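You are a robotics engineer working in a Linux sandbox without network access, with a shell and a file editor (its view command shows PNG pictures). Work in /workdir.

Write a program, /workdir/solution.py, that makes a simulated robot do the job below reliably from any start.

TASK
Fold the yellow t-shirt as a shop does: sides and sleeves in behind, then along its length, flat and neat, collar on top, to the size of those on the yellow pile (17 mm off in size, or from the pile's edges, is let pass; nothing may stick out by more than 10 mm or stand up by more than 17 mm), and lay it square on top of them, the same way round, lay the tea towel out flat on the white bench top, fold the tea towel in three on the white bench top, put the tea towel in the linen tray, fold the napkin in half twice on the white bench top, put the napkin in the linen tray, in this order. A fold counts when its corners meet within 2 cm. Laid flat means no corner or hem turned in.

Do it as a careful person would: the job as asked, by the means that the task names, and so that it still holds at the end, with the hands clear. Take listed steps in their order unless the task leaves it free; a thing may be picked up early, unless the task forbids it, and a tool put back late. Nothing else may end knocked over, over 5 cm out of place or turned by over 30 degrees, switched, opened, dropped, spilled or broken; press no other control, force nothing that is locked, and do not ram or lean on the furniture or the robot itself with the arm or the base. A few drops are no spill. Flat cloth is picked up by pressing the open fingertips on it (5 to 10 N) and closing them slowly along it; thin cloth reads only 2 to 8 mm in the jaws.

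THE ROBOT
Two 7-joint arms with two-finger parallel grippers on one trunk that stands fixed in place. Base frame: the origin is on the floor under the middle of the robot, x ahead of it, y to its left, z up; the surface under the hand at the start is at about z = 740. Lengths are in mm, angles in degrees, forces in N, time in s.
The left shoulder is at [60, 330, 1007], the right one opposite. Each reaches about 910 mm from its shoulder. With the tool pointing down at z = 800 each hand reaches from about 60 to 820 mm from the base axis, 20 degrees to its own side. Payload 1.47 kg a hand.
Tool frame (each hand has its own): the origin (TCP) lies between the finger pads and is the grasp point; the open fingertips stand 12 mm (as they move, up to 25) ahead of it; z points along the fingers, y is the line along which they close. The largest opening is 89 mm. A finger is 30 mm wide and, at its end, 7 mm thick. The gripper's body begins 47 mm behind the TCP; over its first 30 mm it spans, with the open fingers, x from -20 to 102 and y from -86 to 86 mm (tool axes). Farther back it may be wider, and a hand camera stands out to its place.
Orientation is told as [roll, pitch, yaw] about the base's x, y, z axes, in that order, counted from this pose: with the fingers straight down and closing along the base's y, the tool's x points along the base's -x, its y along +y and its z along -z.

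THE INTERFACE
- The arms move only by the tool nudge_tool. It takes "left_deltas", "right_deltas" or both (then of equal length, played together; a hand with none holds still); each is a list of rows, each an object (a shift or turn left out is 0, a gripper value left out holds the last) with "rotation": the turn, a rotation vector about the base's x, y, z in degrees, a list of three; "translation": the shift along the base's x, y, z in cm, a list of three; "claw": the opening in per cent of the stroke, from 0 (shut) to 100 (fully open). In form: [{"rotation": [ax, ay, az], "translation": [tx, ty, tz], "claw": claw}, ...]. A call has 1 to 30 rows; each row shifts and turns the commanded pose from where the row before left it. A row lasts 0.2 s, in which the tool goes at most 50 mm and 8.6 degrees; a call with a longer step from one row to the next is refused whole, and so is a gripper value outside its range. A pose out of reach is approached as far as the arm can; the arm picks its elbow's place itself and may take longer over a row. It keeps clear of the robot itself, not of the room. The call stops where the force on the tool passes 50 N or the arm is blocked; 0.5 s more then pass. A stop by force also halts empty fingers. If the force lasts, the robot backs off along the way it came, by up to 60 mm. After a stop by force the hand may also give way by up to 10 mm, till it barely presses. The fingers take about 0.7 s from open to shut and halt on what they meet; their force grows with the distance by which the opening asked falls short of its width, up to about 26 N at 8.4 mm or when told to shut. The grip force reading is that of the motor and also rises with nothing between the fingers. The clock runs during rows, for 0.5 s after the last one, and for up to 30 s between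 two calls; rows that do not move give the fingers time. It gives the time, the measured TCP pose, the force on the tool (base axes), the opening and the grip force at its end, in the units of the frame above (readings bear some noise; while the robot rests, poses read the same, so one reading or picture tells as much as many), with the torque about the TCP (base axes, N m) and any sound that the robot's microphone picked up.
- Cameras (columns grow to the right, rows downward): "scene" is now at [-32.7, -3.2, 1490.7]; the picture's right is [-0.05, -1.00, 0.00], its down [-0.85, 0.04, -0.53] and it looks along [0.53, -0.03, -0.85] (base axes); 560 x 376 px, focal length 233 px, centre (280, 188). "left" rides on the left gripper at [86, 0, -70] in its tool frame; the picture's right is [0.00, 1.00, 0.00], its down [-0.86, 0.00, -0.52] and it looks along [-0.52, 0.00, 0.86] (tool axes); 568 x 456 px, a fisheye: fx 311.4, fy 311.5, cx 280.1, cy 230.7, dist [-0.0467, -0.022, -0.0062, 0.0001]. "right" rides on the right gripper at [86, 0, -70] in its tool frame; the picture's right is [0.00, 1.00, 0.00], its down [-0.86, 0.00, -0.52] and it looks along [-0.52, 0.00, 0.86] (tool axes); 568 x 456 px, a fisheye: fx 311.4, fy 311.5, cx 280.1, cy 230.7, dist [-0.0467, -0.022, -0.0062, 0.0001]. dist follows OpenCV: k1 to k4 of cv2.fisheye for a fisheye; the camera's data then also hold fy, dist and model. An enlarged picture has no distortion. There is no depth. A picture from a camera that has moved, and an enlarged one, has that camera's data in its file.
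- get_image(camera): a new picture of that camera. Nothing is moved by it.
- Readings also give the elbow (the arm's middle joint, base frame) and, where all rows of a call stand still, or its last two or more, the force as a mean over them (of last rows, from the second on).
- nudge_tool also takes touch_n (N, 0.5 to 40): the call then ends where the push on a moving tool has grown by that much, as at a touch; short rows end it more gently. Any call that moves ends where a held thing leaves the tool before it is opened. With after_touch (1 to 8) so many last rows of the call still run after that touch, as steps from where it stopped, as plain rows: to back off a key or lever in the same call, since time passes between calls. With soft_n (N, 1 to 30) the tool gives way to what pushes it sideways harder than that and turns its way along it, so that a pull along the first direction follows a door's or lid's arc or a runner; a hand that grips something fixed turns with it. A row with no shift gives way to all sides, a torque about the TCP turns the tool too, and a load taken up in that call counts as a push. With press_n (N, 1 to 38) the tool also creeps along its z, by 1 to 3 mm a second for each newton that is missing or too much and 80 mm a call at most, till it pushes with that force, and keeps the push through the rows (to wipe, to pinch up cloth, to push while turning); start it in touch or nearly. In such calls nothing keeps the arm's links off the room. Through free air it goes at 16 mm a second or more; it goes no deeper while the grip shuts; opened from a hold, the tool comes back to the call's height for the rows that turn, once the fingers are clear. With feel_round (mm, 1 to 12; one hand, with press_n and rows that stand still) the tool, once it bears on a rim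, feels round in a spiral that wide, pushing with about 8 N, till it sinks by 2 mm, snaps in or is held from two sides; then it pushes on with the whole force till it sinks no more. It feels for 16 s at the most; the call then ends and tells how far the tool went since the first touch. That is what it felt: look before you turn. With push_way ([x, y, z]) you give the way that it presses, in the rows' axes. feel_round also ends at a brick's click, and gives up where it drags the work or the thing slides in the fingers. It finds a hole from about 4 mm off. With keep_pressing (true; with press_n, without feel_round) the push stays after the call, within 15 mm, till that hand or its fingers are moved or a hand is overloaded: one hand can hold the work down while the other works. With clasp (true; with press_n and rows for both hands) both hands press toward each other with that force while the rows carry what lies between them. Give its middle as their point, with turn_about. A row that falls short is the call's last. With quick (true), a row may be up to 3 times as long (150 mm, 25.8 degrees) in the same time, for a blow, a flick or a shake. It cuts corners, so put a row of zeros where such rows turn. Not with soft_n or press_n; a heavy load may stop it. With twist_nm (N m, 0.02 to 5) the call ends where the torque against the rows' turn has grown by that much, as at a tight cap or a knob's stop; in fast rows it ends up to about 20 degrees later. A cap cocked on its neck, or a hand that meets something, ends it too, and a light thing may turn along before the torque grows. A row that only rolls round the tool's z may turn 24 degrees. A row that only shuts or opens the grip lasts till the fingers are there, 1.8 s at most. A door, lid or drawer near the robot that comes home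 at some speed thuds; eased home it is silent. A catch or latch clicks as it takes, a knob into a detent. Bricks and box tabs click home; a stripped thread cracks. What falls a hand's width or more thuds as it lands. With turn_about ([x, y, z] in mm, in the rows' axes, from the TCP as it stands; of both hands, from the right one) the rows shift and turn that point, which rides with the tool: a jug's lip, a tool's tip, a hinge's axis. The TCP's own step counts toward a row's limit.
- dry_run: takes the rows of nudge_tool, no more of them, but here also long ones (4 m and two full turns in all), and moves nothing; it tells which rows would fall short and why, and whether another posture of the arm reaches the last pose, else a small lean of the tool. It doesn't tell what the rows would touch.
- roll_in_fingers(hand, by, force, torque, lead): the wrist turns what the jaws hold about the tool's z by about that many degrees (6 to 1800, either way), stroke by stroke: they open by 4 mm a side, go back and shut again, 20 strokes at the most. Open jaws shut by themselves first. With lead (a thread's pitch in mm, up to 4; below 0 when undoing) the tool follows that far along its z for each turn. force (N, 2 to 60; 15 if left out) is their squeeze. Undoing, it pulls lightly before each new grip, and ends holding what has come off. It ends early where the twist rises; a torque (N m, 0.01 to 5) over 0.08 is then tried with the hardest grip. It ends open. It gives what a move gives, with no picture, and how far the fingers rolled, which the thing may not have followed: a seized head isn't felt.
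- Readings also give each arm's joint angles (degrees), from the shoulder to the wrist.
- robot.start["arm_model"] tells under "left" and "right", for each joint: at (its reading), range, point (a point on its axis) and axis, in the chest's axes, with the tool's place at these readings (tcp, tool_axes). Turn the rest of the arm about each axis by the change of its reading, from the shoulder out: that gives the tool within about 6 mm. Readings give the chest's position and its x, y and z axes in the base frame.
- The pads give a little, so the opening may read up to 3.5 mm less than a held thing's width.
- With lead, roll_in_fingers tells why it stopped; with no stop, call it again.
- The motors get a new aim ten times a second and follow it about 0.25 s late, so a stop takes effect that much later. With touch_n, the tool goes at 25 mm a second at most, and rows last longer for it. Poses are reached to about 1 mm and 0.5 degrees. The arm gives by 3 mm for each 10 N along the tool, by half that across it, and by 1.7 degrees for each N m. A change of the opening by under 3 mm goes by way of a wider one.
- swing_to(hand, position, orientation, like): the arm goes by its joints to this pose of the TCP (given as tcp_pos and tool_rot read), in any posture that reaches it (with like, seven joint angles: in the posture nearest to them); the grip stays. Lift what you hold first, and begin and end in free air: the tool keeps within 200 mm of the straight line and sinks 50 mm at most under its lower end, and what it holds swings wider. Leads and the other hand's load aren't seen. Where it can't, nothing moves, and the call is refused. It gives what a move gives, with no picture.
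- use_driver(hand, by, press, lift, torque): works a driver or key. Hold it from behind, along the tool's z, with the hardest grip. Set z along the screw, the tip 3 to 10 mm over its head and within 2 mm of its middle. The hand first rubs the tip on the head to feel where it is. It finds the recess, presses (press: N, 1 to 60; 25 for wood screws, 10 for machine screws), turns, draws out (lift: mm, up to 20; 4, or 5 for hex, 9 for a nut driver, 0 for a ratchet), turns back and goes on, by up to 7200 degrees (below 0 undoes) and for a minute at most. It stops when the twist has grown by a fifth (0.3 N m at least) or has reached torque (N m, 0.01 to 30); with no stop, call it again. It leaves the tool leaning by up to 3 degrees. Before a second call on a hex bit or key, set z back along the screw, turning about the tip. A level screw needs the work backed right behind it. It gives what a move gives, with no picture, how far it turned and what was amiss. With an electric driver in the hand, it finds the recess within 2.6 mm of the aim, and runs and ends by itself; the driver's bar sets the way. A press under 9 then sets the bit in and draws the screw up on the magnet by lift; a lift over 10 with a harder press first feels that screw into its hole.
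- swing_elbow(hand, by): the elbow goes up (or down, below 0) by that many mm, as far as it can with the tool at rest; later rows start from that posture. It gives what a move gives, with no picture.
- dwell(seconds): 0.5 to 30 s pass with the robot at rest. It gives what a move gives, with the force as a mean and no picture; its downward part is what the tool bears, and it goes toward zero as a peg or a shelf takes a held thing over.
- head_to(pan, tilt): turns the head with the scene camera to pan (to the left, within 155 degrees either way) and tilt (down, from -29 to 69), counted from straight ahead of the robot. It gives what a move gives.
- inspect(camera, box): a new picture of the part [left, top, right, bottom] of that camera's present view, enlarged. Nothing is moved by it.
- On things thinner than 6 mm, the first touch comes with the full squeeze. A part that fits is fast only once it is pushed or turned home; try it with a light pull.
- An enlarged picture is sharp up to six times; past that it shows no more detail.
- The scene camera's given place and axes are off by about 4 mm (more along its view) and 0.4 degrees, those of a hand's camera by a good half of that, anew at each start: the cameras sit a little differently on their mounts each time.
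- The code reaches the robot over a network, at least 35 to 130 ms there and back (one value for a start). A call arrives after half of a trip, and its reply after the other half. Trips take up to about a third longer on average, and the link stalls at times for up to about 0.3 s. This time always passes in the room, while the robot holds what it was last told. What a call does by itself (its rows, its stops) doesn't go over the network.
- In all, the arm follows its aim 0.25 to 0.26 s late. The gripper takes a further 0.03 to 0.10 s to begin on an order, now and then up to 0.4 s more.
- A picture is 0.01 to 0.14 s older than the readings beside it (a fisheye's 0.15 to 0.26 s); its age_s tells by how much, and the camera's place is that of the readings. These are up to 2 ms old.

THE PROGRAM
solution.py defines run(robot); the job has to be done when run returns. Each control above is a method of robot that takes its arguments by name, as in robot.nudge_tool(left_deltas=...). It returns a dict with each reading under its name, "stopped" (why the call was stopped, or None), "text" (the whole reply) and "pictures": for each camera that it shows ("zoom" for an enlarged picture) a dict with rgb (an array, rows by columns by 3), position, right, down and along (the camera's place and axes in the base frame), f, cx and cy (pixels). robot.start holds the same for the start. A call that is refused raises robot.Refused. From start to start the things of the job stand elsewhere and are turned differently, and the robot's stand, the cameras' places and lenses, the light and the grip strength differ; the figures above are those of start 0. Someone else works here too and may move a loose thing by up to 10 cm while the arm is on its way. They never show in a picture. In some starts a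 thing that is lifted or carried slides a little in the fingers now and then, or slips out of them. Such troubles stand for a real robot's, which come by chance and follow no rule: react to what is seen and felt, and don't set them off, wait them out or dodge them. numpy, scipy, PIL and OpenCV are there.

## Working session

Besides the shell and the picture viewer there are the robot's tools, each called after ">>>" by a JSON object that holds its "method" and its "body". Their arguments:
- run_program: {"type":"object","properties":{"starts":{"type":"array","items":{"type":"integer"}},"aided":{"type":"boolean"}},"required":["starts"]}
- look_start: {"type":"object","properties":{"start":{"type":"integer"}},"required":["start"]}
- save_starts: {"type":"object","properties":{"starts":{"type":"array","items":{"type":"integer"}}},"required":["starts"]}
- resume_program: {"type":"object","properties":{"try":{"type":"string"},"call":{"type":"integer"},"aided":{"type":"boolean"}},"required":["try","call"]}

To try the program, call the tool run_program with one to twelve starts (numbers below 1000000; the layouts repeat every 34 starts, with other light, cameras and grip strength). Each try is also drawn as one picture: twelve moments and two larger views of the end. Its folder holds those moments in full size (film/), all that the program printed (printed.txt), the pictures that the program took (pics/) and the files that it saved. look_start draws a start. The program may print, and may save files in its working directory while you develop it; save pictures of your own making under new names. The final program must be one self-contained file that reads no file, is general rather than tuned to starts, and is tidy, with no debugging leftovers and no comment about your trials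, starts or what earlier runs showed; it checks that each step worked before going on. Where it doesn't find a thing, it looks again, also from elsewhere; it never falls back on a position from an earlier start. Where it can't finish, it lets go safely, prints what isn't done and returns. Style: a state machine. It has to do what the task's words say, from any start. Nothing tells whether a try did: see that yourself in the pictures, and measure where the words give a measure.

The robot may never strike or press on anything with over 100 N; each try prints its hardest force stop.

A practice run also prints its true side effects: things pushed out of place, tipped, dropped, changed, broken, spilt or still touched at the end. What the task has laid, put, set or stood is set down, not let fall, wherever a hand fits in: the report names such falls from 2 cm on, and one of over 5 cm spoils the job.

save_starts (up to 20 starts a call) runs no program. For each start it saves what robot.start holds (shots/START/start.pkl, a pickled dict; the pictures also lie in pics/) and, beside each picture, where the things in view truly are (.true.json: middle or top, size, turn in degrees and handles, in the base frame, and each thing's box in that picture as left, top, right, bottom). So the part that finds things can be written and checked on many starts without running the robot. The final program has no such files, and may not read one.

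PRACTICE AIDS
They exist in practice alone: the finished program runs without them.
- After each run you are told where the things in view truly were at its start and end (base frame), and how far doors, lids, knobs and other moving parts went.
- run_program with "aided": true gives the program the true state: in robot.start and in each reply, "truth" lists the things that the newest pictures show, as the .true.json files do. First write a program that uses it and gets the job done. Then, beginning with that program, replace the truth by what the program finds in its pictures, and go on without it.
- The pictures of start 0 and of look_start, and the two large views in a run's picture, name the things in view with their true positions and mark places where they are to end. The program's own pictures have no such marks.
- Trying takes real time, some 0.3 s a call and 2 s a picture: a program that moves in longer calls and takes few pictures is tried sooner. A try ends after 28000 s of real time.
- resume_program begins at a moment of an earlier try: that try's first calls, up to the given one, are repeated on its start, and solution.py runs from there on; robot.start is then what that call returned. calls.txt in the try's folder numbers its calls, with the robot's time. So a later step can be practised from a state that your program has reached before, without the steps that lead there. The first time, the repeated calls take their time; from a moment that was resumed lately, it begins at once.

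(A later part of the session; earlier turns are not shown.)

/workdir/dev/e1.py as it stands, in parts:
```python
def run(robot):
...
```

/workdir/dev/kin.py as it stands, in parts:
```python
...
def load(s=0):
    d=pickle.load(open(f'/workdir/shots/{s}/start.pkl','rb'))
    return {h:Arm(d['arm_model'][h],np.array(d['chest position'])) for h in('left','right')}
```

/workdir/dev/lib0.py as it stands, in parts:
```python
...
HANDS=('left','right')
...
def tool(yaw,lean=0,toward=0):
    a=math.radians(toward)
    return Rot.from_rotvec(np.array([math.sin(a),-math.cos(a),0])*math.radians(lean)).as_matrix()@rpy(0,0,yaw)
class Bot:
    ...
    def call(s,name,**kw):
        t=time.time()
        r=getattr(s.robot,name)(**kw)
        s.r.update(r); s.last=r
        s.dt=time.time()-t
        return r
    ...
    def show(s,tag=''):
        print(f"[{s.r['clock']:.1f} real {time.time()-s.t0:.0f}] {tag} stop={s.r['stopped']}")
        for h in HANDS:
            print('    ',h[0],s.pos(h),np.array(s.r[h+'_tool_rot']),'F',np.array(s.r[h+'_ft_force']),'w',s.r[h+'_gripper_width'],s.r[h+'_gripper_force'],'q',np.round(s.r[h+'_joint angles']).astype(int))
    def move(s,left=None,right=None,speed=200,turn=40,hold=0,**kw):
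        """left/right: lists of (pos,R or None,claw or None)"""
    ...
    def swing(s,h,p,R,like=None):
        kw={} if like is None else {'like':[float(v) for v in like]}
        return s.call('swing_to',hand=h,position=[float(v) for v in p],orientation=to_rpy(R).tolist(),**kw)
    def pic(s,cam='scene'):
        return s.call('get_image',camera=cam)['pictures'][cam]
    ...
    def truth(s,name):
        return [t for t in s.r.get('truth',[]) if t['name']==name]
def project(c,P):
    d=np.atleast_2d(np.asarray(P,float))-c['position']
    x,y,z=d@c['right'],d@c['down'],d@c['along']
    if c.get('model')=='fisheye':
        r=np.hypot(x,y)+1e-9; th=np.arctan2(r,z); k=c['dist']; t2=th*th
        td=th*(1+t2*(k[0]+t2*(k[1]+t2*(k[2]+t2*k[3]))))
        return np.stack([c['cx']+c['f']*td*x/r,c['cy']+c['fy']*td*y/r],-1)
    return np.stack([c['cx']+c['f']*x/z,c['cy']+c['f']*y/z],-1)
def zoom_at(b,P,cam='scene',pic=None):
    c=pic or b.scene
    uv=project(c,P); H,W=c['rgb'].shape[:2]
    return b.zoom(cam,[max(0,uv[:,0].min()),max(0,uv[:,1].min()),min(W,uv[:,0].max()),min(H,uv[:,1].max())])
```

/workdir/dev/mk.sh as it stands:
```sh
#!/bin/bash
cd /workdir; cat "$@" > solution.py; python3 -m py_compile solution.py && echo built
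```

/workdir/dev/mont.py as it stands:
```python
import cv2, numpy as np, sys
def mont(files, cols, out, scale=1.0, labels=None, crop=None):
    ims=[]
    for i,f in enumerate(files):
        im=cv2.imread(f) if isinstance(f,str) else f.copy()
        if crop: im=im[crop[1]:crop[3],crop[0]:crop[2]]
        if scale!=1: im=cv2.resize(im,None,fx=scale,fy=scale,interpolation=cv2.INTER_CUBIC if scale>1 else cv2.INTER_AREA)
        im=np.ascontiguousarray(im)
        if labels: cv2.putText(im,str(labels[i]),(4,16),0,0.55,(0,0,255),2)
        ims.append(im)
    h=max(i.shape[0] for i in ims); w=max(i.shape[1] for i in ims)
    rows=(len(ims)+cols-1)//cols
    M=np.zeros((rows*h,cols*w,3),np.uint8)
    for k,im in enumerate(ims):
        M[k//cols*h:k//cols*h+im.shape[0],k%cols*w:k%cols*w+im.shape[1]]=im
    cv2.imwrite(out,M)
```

```bash
cd /workdir; ls runs/003_start3 runs/003_start3/*/; cat runs/003_start3/calls.txt | cut -c1-200; grep -v '^\(left_\|right_\|chest\|head pan\)' runs/003_start3/printed.txt | cut -c1-260
```

```text
runs/003_start3:
calls.txt
film
film.png
pics
printed.txt
solution.py

runs/003_start3/film/:
00_0s.png
01_6s.png
02_6s.png
03_7s.png
04_13s.png
05_13s.png
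06_24s.png
07_24s.png
08_27s.png
09_30s.png
10_30s.png
11_31s.png

runs/003_start3/pics/:
000_left.json
000_left.png
000_right.json
000_right.png
000_scene.json
000_scene.png
005_scene.json
005_scene.png
006_zoom.json
006_zoom.png
007_zoom.json
007_zoom.png
008_zoom.json
008_zoom.png
010_left.json
010_left.png
011_right.json
011_right.png
016_left.json
016_left.png
019_left.json
019_left.png
021_left.json
021_left.png
022_right.json
022_right.png
023_scene.json
023_scene.png
025_scene.json
025_scene.png
1 3.0 s swing_to
2 6.1 s swing_to
3 7.2 s head_to
4 7.3 s get_image
5 7.5 s inspect
6 7.6 s inspect
7 7.7 s inspect
8 9.9 s nudge_tool
9 10.1 s get_image
10 10.2 s get_image
11 13.0 s nudge_tool
12 15.0 s nudge_tool
13 16.6 s nudge_tool
14 16.8 s get_image
15 24.4 s nudge_tool
16 24.5 s get_image
17 26.1 s nudge_tool
18 26.2 s get_image
19 26.4 s get_image
20 26.5 s get_image
21 30.3 s nudge_tool
22 30.4 s get_image
['Refused', 'start']
[{'name': 'yellow t-shirt', 'centre': [456.0, 20.0, 742.0], 'corners': [[224.0, 187.0, 742.0], [225.0, -146.0, 742.0], [571.0, -232.0, 743.0], [571.0, 273.0, 743.0]], 'top_z': 748.0, 'own_corners': [[224.0, 187.0, 742.0], [225.0, -146.0, 742.0], [571.0, -232.0
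clock: 3.0
[3.0 real 6] swing stop=None
     l [ 399.9  600.1 1049.9] [   0.1   -0.1 -179.9] F [ 0.   0.1 -0.2] w 88.9 0.1 q [-36  -9  -2 113   0  76 -38]
     r [ 458.7  -61.7 1014.4] [0.  0.  0.1] F [ 0.7 -0.4 -0.8] w 88.9 0.1 q [  30    0    4  108    0   71 -146]
clock: 6.1
[6.1 real 12] swing stop=None
     l [ 400.3  599.7 1050. ] [  0.   -0.1 180. ] F [-0.4 -0.4 -0.7] w 88.9 0.0 q [-36  -9  -2 113   0  76 -38]
     r [ 399.9 -600.5 1049.7] [ -0.3   0.  180. ] F [-0.1  0.8  0.2] w 88.9 0.0 q [-34  -9  -4 113   0  76 -38]
[7.2 real 14] head stop=None
     l [ 400.2  599.7 1050. ] [  0.   -0.1 180. ] F [0.2 0.5 0.6] w 88.9 0.0 q [-36  -9  -2 113   0  76 -38]
     r [ 400.2 -600.3 1049.7] [  -0.2    0.  -179.9] F [ 1.4  0.2 -0.3] w 88.9 0.1 q [-34  -9  -4 113   0  76 -38]
clock: 7.2
[7.2 real 16] pic stop=None
     l [ 400.2  599.7 1050. ] [  0.   -0.1 180. ] F [0.2 0.5 0.6] w 88.9 0.0 q [-36  -9  -2 113   0  76 -38]
     r [ 400.2 -600.3 1049.7] [  -0.2    0.  -179.9] F [ 1.4  0.2 -0.3] w 88.9 0.1 q [-34  -9  -4 113   0  76 -38]
{'position': array([ -32.6,    0.1, 1490.8]), 'right': array([ 0., -1.,  0.]), 'down': array([-0.8, -0. , -0.5]), 'along': array([ 0.5,  0. , -0.8]), 'f': 709.9, 'cx': 281.4, 'cy': 175.1, 'age_s': 0.087, 'rgb': (376, 560, 3)}
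{'position': array([ -32.6,    0.1, 1490.8]), 'right': array([ 0., -1.,  0.]), 'down': array([-0.8, -0. , -0.5]), 'along': array([ 0.5,  0. , -0.8]), 'f': 1281.8, 'cx': 850.4, 'cy': 118.0, 'age_s': 0.073, 'rgb': (376, 560, 3)}
{'position': array([ -32.6,    0.1, 1490.8]), 'right': array([ 0., -1.,  0.]), 'down': array([-0.8, -0. , -0.5]), 'along': array([ 0.5,  0. , -0.8]), 'f': 1452.3, 'cx': -251.7, 'cy': 464.1, 'age_s': 0.103, 'rgb': (376, 560, 3)}
[7.2 real 18] zoom stop=None
     l [ 400.2  599.7 1050. ] [  0.   -0.1 180. ] F [0.2 0.5 0.6] w 88.9 0.0 q [-36  -9  -2 113   0  76 -38]
     r [ 400.2 -600.3 1049.7] [  -0.2    0.  -179.9] F [ 1.4  0.2 -0.3] w 88.9 0.1 q [-34  -9  -4 113   0  76 -38]
[9.9 real 21] over stop=None
     l [419.4 377.6 899.9] [ -0.1  -0.2 180. ] F [-0.5 -0.3  1. ] w 88.9 0.1 q [-22 -16  14 144   5  51 -11]
     r [ 560.5 -350.8  947.7] [  0.3  -0.2 180. ] F [ 0.6 -0.3  0.5] w 88.9 0.1 q [-16   7  15 112  -2  62   0]
clock: 9.9
left joints allow a turn about the tool's z of: [170.0, -230.0]
right joints allow a turn about the tool's z of: [170.0, -170.0]
[13.0 real 29] above stop=None
     l [258.2 130.6 789.7] [  0.1   0.4 180. ] F [ 0.8 -0.2  0.8] w 52.8 0.1 q [  4 -20  48 166  29  31  25]
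     r [256.5 -90.2 788.7] [  0.    0.4 180. ] F [-1.2  0.9  1.5] w 52.9 0.0 q [  7 -12  48 161  19  28  38]
[15.0 real 39] touch stop=stopped in row 2 (left hand): the force on the tool changed by as much as was asked; the commanded pose now lies on the row's line, as far along as the tool got
     l [259.7 131.8 764.8] [   0.2    0.5 -180. ] F [ 0.  -0.2  1.8] w 53.2 0.6 q [  0 -12  52 167  25  22  28]
     r [259.1 -89.4 765.7] [  -0.1    0.3 -180. ] F [-0.5 -0.4  0.7] w 52.9 0.2 q [  1  -4  52 161   9  21  44]
clock: 15.0
left joints allow a turn about the tool's z of: [220.0, -120.0]
right joints allow a turn about the tool's z of: [170.0, -220.0]
stopped in row 2 (left hand): the force on the tool changed by as much as was asked; the commanded pose now lies on the row's line, as far along as the tool got
[16.6 real 53] press stop=None
     l [260.1 131.6 764.4] [   0.1    0.5 -180. ] F [-2.2  1.5  9.3] w 53.2 1.6 q [ -1 -12  52 167  24  22  28]
     r [259.5 -88.3 764.5] [ -0.1   0.3 180. ] F [-1.2 -1.   7.6] w 53.4 1.3 q [  1  -4  52 161   8  21  45]
clock: 16.6
left joints allow a turn about the tool's z of: [220.0, -120.0]
right joints allow a turn about the tool's z of: [170.0, -220.0]
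[24.4 real 135] close stop=None
     l [261.  130.2 767.3] [  0.2   0.5 179.9] F [-1.5 -1.2  8. ] w 5.3 4.6 q [  0 -12  52 166  25  23  28]
     r [260.6 -86.3 767.2] [ -0.6   0.4 179.9] F [-2.2  2.5  5.8] w 6.4 5.0 q [  1  -4  51 161  10  22  44]
clock: 24.4
left joints allow a turn about the tool's z of: [220.0, -120.0]
right joints allow a turn about the tool's z of: [170.0, -220.0]
[26.1 real 152] lift stop=None
     l [258.8 130.5 848.6] [  0.2   0.5 180. ] F [ 0.3 -2.9  0.2] w 5.4 3.9 q [  8 -34  40 163  29  48  24]
     r [257.4 -90.7 847.8] [ -0.5   0.3 179.9] F [-0.8  2.9 -0.5] w 6.4 4.5 q [ 12 -26  41 158  25  44  32]
[30.3 real 184] lift stop=None
     l [ 450.4  133.5 1249. ] [   0.2    0.4 -179.9] F [-0.3 -2.8 -0.3] w 5.4 4.1 q [ -4   4  33  65  -2 111  28]
     r [ 453.1  -92.5 1248.7] [ -0.5   0.3 179.8] F [-0.2  3.2  0.4] w 6.4 4.5 q [  5  10  33  58  -6 113  35]
[{'name': 'yellow t-shirt', 'centre': [466.0, 33.0, 1038.0], 'corners': [[433.0, -146.0, 901.0], [503.0, -126.0, 884.0], [525.0, 197.0, 914.0], [455.0, 179.0, 926.0]], 'top_z': 1244.0, 'own_corners': [[410.0, 133.0, 1204.0], [416.0, -104.0, 1201.0], [443.0, -1
```

View /workdir/runs/003_start3/film.png

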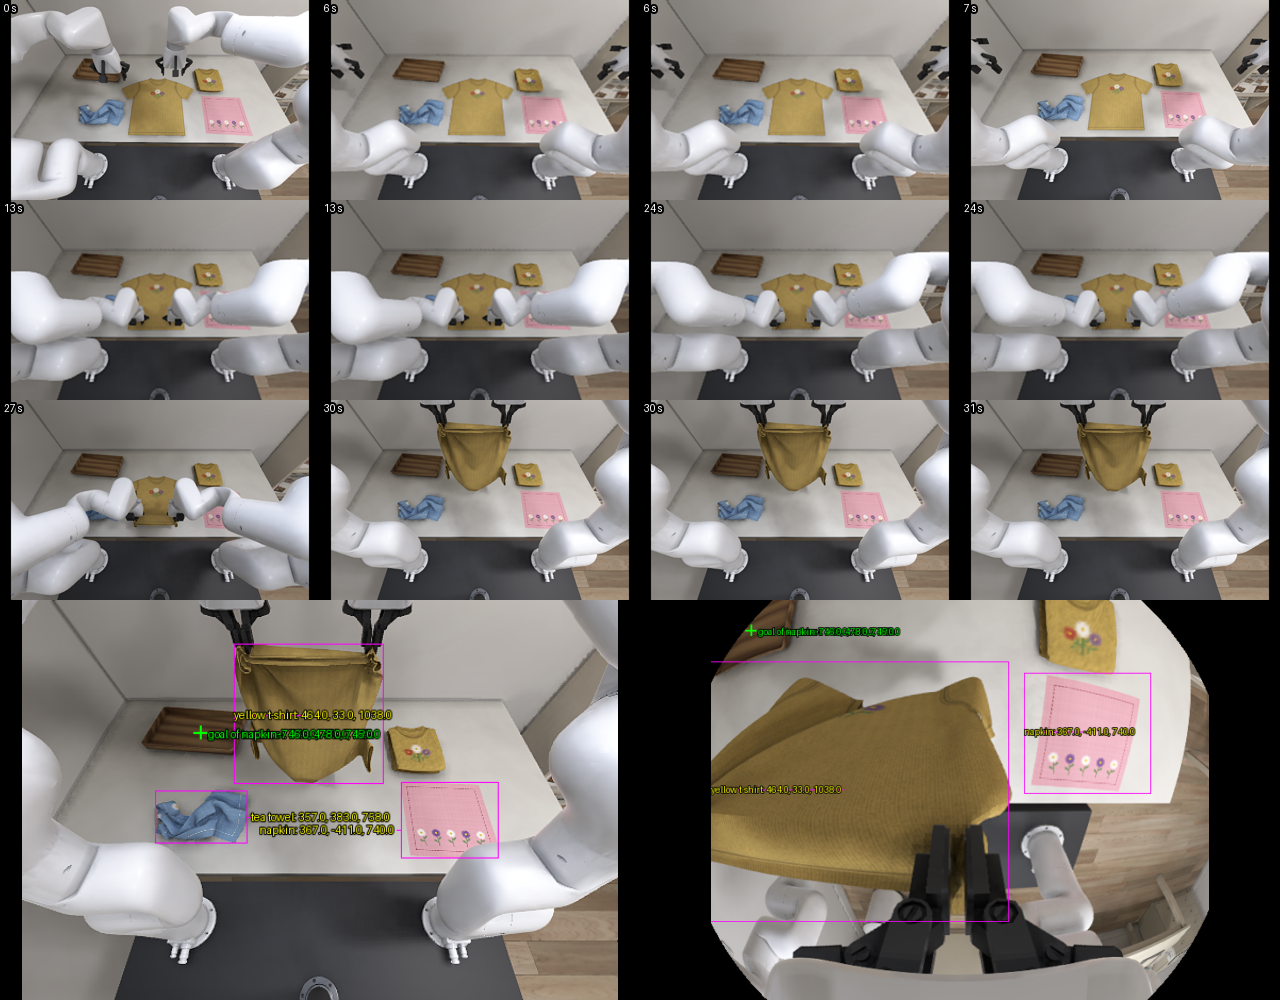

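```bash
cd /workdir; python3 -c "
import sys; sys.path.insert(0,'dev')
from mont import mont
p='runs/003_start3/pics/'
f=['006_zoom','007_zoom','008_zoom','010_left','011_right','016_left','019_left','021_left','022_right']
mont([p+x+'.png' for x in f],3,'view/a.png',labels=f)
"
```

```text
(no output)
```

View /workdir/view/a.png

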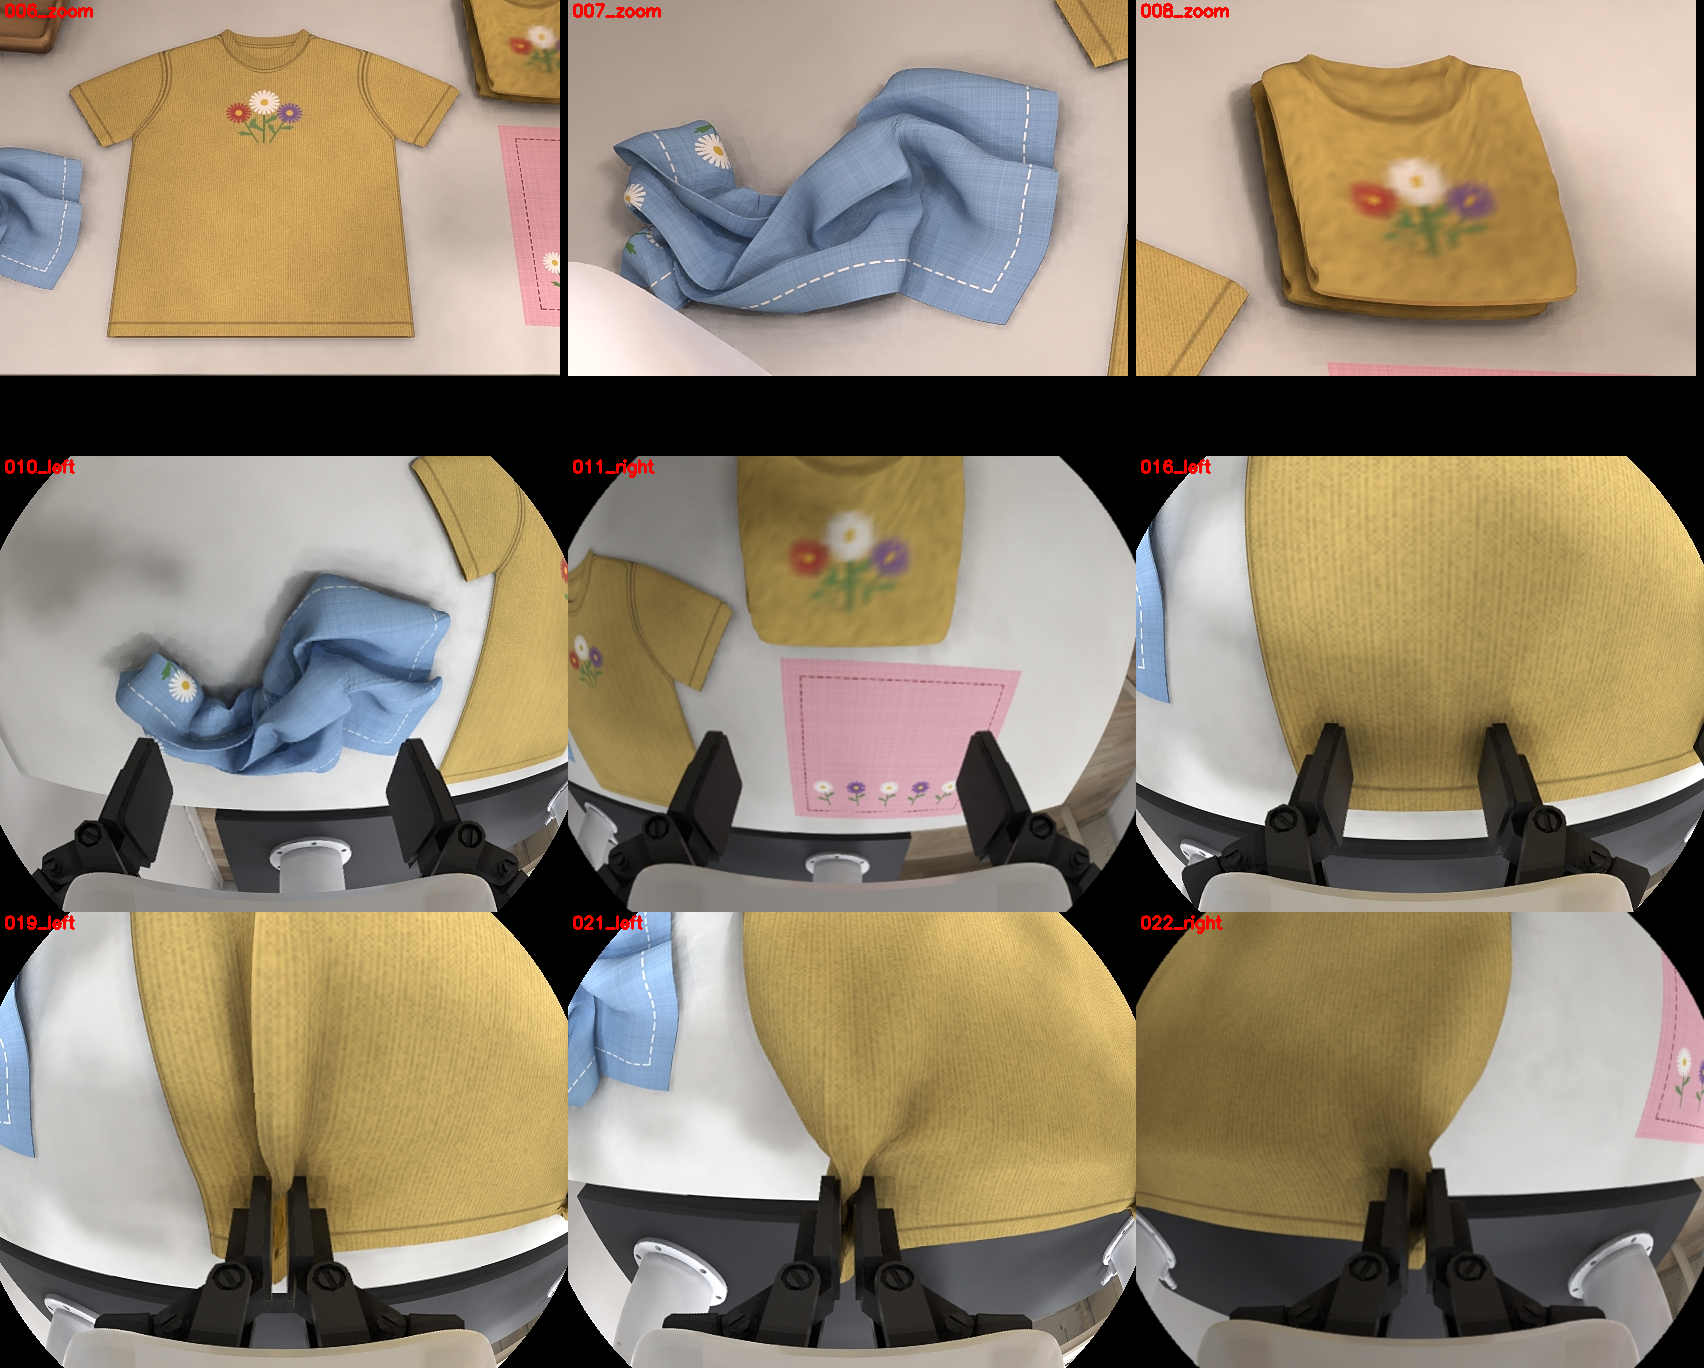

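```bash
cd /workdir; which gcc cc g++ clang; cat > dev/vw.py <<'E'
import sys,json,glob,os; sys.path.insert(0,'/workdir/dev')
import numpy as np, cv2
from lib0 import project
from mont import mont
def loadpic(f):
    f=f.replace('.png','')
    c=json.load(open(f+'.json'))
    for k in('position','right','down','along'): c[k]=np.array(c[k])
    c['rgb']=cv2.imread(f+'.png')[:,:,::-1].copy()
    return c
def top(c,x0,x1,y0,y1,z=742,res=1.0,grid=50):
    xs=np.arange(x1,x0,-res); ys=np.arange(y1,y0,-res)
    X,Y=np.meshgrid(xs,ys,indexing='ij')
    uv=project(c,np.stack([X.ravel(),Y.ravel(),np.full(X.size,z)],1)).reshape(*X.shape,2).astype(np.float32)
    im=cv2.remap(np.ascontiguousarray(c['rgb'][:,:,::-1]),uv[...,0]-.5,uv[...,1]-.5,cv2.INTER_CUBIC)
    if grid:
        for x in range(int(np.ceil(x0/grid)*grid),int(x1),grid):
            cv2.putText(im,str(x),(0,int((x1-x)/res)+4),0,.35,(0,0,0),1)
            for y in range(int(np.ceil(y0/grid)*grid),int(y1),grid):
                cv2.drawMarker(im,(int((y1-y)/res),int((x1-x)/res)),(0,0,200),cv2.MARKER_CROSS,5,1)
        for y in range(int(np.ceil(y0/grid)*grid),int(y1),grid):
            cv2.putText(im,str(y),(int((y1-y)/res)-12,10),0,.35,(0,0,0),1)
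    return im
if __name__=='__main__':
    # vw.py cols scale kinds run [run...]
    cols=int(sys.argv[1]); sc=float(sys.argv[2]); kinds=sys.argv[3].split(',')
    F=[];L=[]
    for r in sys.argv[4:]:
        lo,hi=1,9999
        if ':' in r: r,lo,hi=r.split(':'); lo=int(lo); hi=int(hi)
        d=sorted(glob.glob(f'/workdir/runs/{int(r):03d}_*'))[0]
        for f in sorted(glob.glob(d+'/pics/*.png'),key=lambda f:int(os.path.basename(f).split('_')[0])):
            n,k=os.path.basename(f)[:-4].split('_')[:2]
            if k in kinds and lo<=int(n)<=hi: F.append(f); L.append(f'{r}:{n}')
    mont(F,cols,'/workdir/view/a.png',scale=sc,labels=L); print(len(F),L)
E
python3 - <<'E'
import sys; sys.path.insert(0,'/workdir/dev')
from vw import *
c=loadpic('/workdir/runs/003_start3/pics/006_zoom')
im=top(c,180,720,-300,340,res=.7)
cv2.imwrite('/workdir/view/a.png',im)
im=top(c,180,720,-290,330,res=1,grid=0)
hsv=cv2.cvtColor(im,cv2.COLOR_BGR2HSV); m=((hsv[...,1]>110)&(hsv[...,0]>14)&(hsv[...,0]<30)).astype(np.uint8)
cn=max(cv2.findContours(m,cv2.RETR_EXTERNAL,cv2.CHAIN_APPROX_NONE)[0],key=cv2.contourArea)
print([(720-p[0][1].item(),330-p[0][0].item()) for p in cv2.approxPolyDP(cn,3,True)])
E
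```

```text
[(572, 280), (561, 283), (477, 230), (491, 194), (487, 191), (227, 189), (227, -144), (487, -144), (491, -147), (478, -183), (562, -236), (574, -231), (629, -135), (662, -50), (677, -32), (664, -4), (661, 26), (668, 64), (677, 79), (664, 93), (623, 194)]which: no gcc in (/usr/local/sbin:/usr/local/bin:/usr/sbin:/usr/bin:/sbin:/bin)
which: no cc in (/usr/local/sbin:/usr/local/bin:/usr/sbin:/usr/bin:/sbin:/bin)
which: no g++ in (/usr/local/sbin:/usr/local/bin:/usr/sbin:/usr/bin:/sbin:/bin)
which: no clang in (/usr/local/sbin:/usr/local/bin:/usr/sbin:/usr/bin:/sbin:/bin)
```

View /workdir/view/a.png

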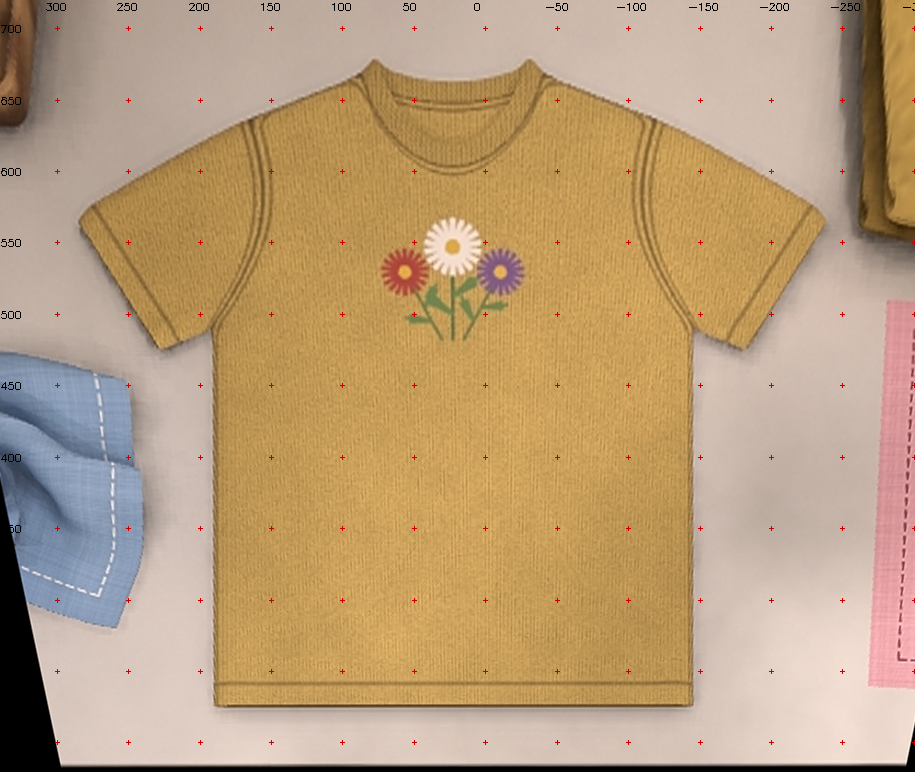

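```bash
cd /workdir; cat >> dev/lib0.py <<'E'
TZ=740.0
def tip_ahead(w):
    return float(np.interp(w,[0,20,35,53,70,89],[25,24.8,23.8,21.5,17.8,12]))
def park(b,hands=HANDS,speed=240):
    b.move(**{h:([400,(1 if h=='left' else -1)*560,1050],tool(180)) for h in hands},speed=speed)
def begin(b):
    for h,sg in(('left',1),('right',-1)):
        b.swing(h,[400,sg*560,1050],tool(180),like=[-34,0,0,110,0,70,-34])
    b.call('head_to',pan=0,tilt=58)
    b.scene=b.pic()
def pinch(b,pts,opening,thick=4,force=7,steps=3,hover=60,z0=TZ):
    """pts: hand -> (xy,R)"""
    pct=opening/.89
    zc=z0+thick+tip_ahead(opening)
    W={h:[([*xy,zc+hover],R,pct),([*xy,zc+6],R,pct)] for h,(xy,R) in pts.items()}
    b.move(**W,speed=240)
    rows=[{'translation':[0,0,0]}]*4+[{'claw':float(v),'translation':[0,0,-.002]} for v in np.linspace(pct,0,steps+1)[1:]]+[{'translation':[0,0,0]}]
    b.call('nudge_tool',**{h+'_deltas':rows for h in pts},press_n=force)
    b.show('pinched')
def tipat(p,R,w=5): return np.array(p,float)-R[:,2]*tip_ahead(w)
def which(robot):
    return round(robot.start['left_tcp_pos'][0]),round(robot.start['left_tcp_pos'][1])
E
python3 - <<'E' >> /workdir/dev/lib0.py
import pickle
d={s:[round(v) for v in pickle.load(open(f'/workdir/shots/{s}/start.pkl','rb'))['left_tcp_pos']] for s in range(34)}
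print('STARTS=',d)
print('''def layout(robot):
    p=np.array(robot.start['left_tcp_pos'])
    return min(STARTS,key=lambda s:np.linalg.norm(p-STARTS[s]))''')
E
cat > dev/e2.py <<'E'
def look(b,xh,y0):
    return zoom_at(b,[[xh-30,y0+300,740],[xh-30,y0-300,740],[xh+480,y0+300,740],[xh+480,y0-300,740]])
def tuck(b,sg,xh,yf,V,path):
    near,far=('right','left') if sg>0 else ('left','right')
    xs={near:xh+V['xn'],far:xh+V['xf']}
    pinch(b,{h:((x,yf),tool(180)) for h,x in xs.items()},V['op'])
    def W(pts): return {h:[(tipat([x,yf+sg*u,TZ+z],tool(180,l,-sg*90)),tool(180,l,-sg*90)) for u,z,l in pts] for h,x in xs.items()}
    b.move(**W(path[0]),speed=150); b.show('top'); b.pic('scene'); b.pic(near)
    b.move(**W(path[1]),speed=120); b.show('down'); b.pic(near)
    u,z,l=path[1][-1]
    b.move(**{h:(None,None,30) for h in HANDS},hold=2)
    b.move(**W([(u+25,z+25,l),(u+30,z+120,0)]),speed=150)
    park(b); b.show('parked')
def run(robot):
    b=Bot(robot); L=layout(robot); print('layout',L)
    V={3:dict(op=45,lean=0,xn=45,xf=375),
       5:dict(op=45,lean=30,xn=45,xf=375),
       8:dict(op=32,lean=30,xn=45,xf=375),
       15:dict(op=32,lean=15,xn=70,xf=340)}[L]
    begin(b)
    t=b.truth('yellow t-shirt')[0]; c=np.array(t['own_corners']); xh=c[:2,0].mean(); y0=c[:2,1].mean()
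    l=V['lean']
    tuck(b,1,xh,y0+98,V,[[(-30,60,0),(-130,175,0)],[(15,25,l),(35,10+l*.2,l)]])
    look(b,xh,y0); b.pic()
    t=b.truth('yellow t-shirt')[0]; print(t); c=np.array(t['own_corners'])
    y0=c[1,1]+166.5
    tuck(b,-1,c[1,0],y0-98,V,[[(-25,60,0),(-70,130,0),(-150,172,0)],[(-100,145,0),(-45,85,l/2),(-8,25,l),(10,10+l*.2,l)]])
    look(b,xh,y0); b.pic()
    print(b.truth('yellow t-shirt')[0])
E
dev/mk.sh dev/lib0.py dev/e2.py
```

```text
built
```

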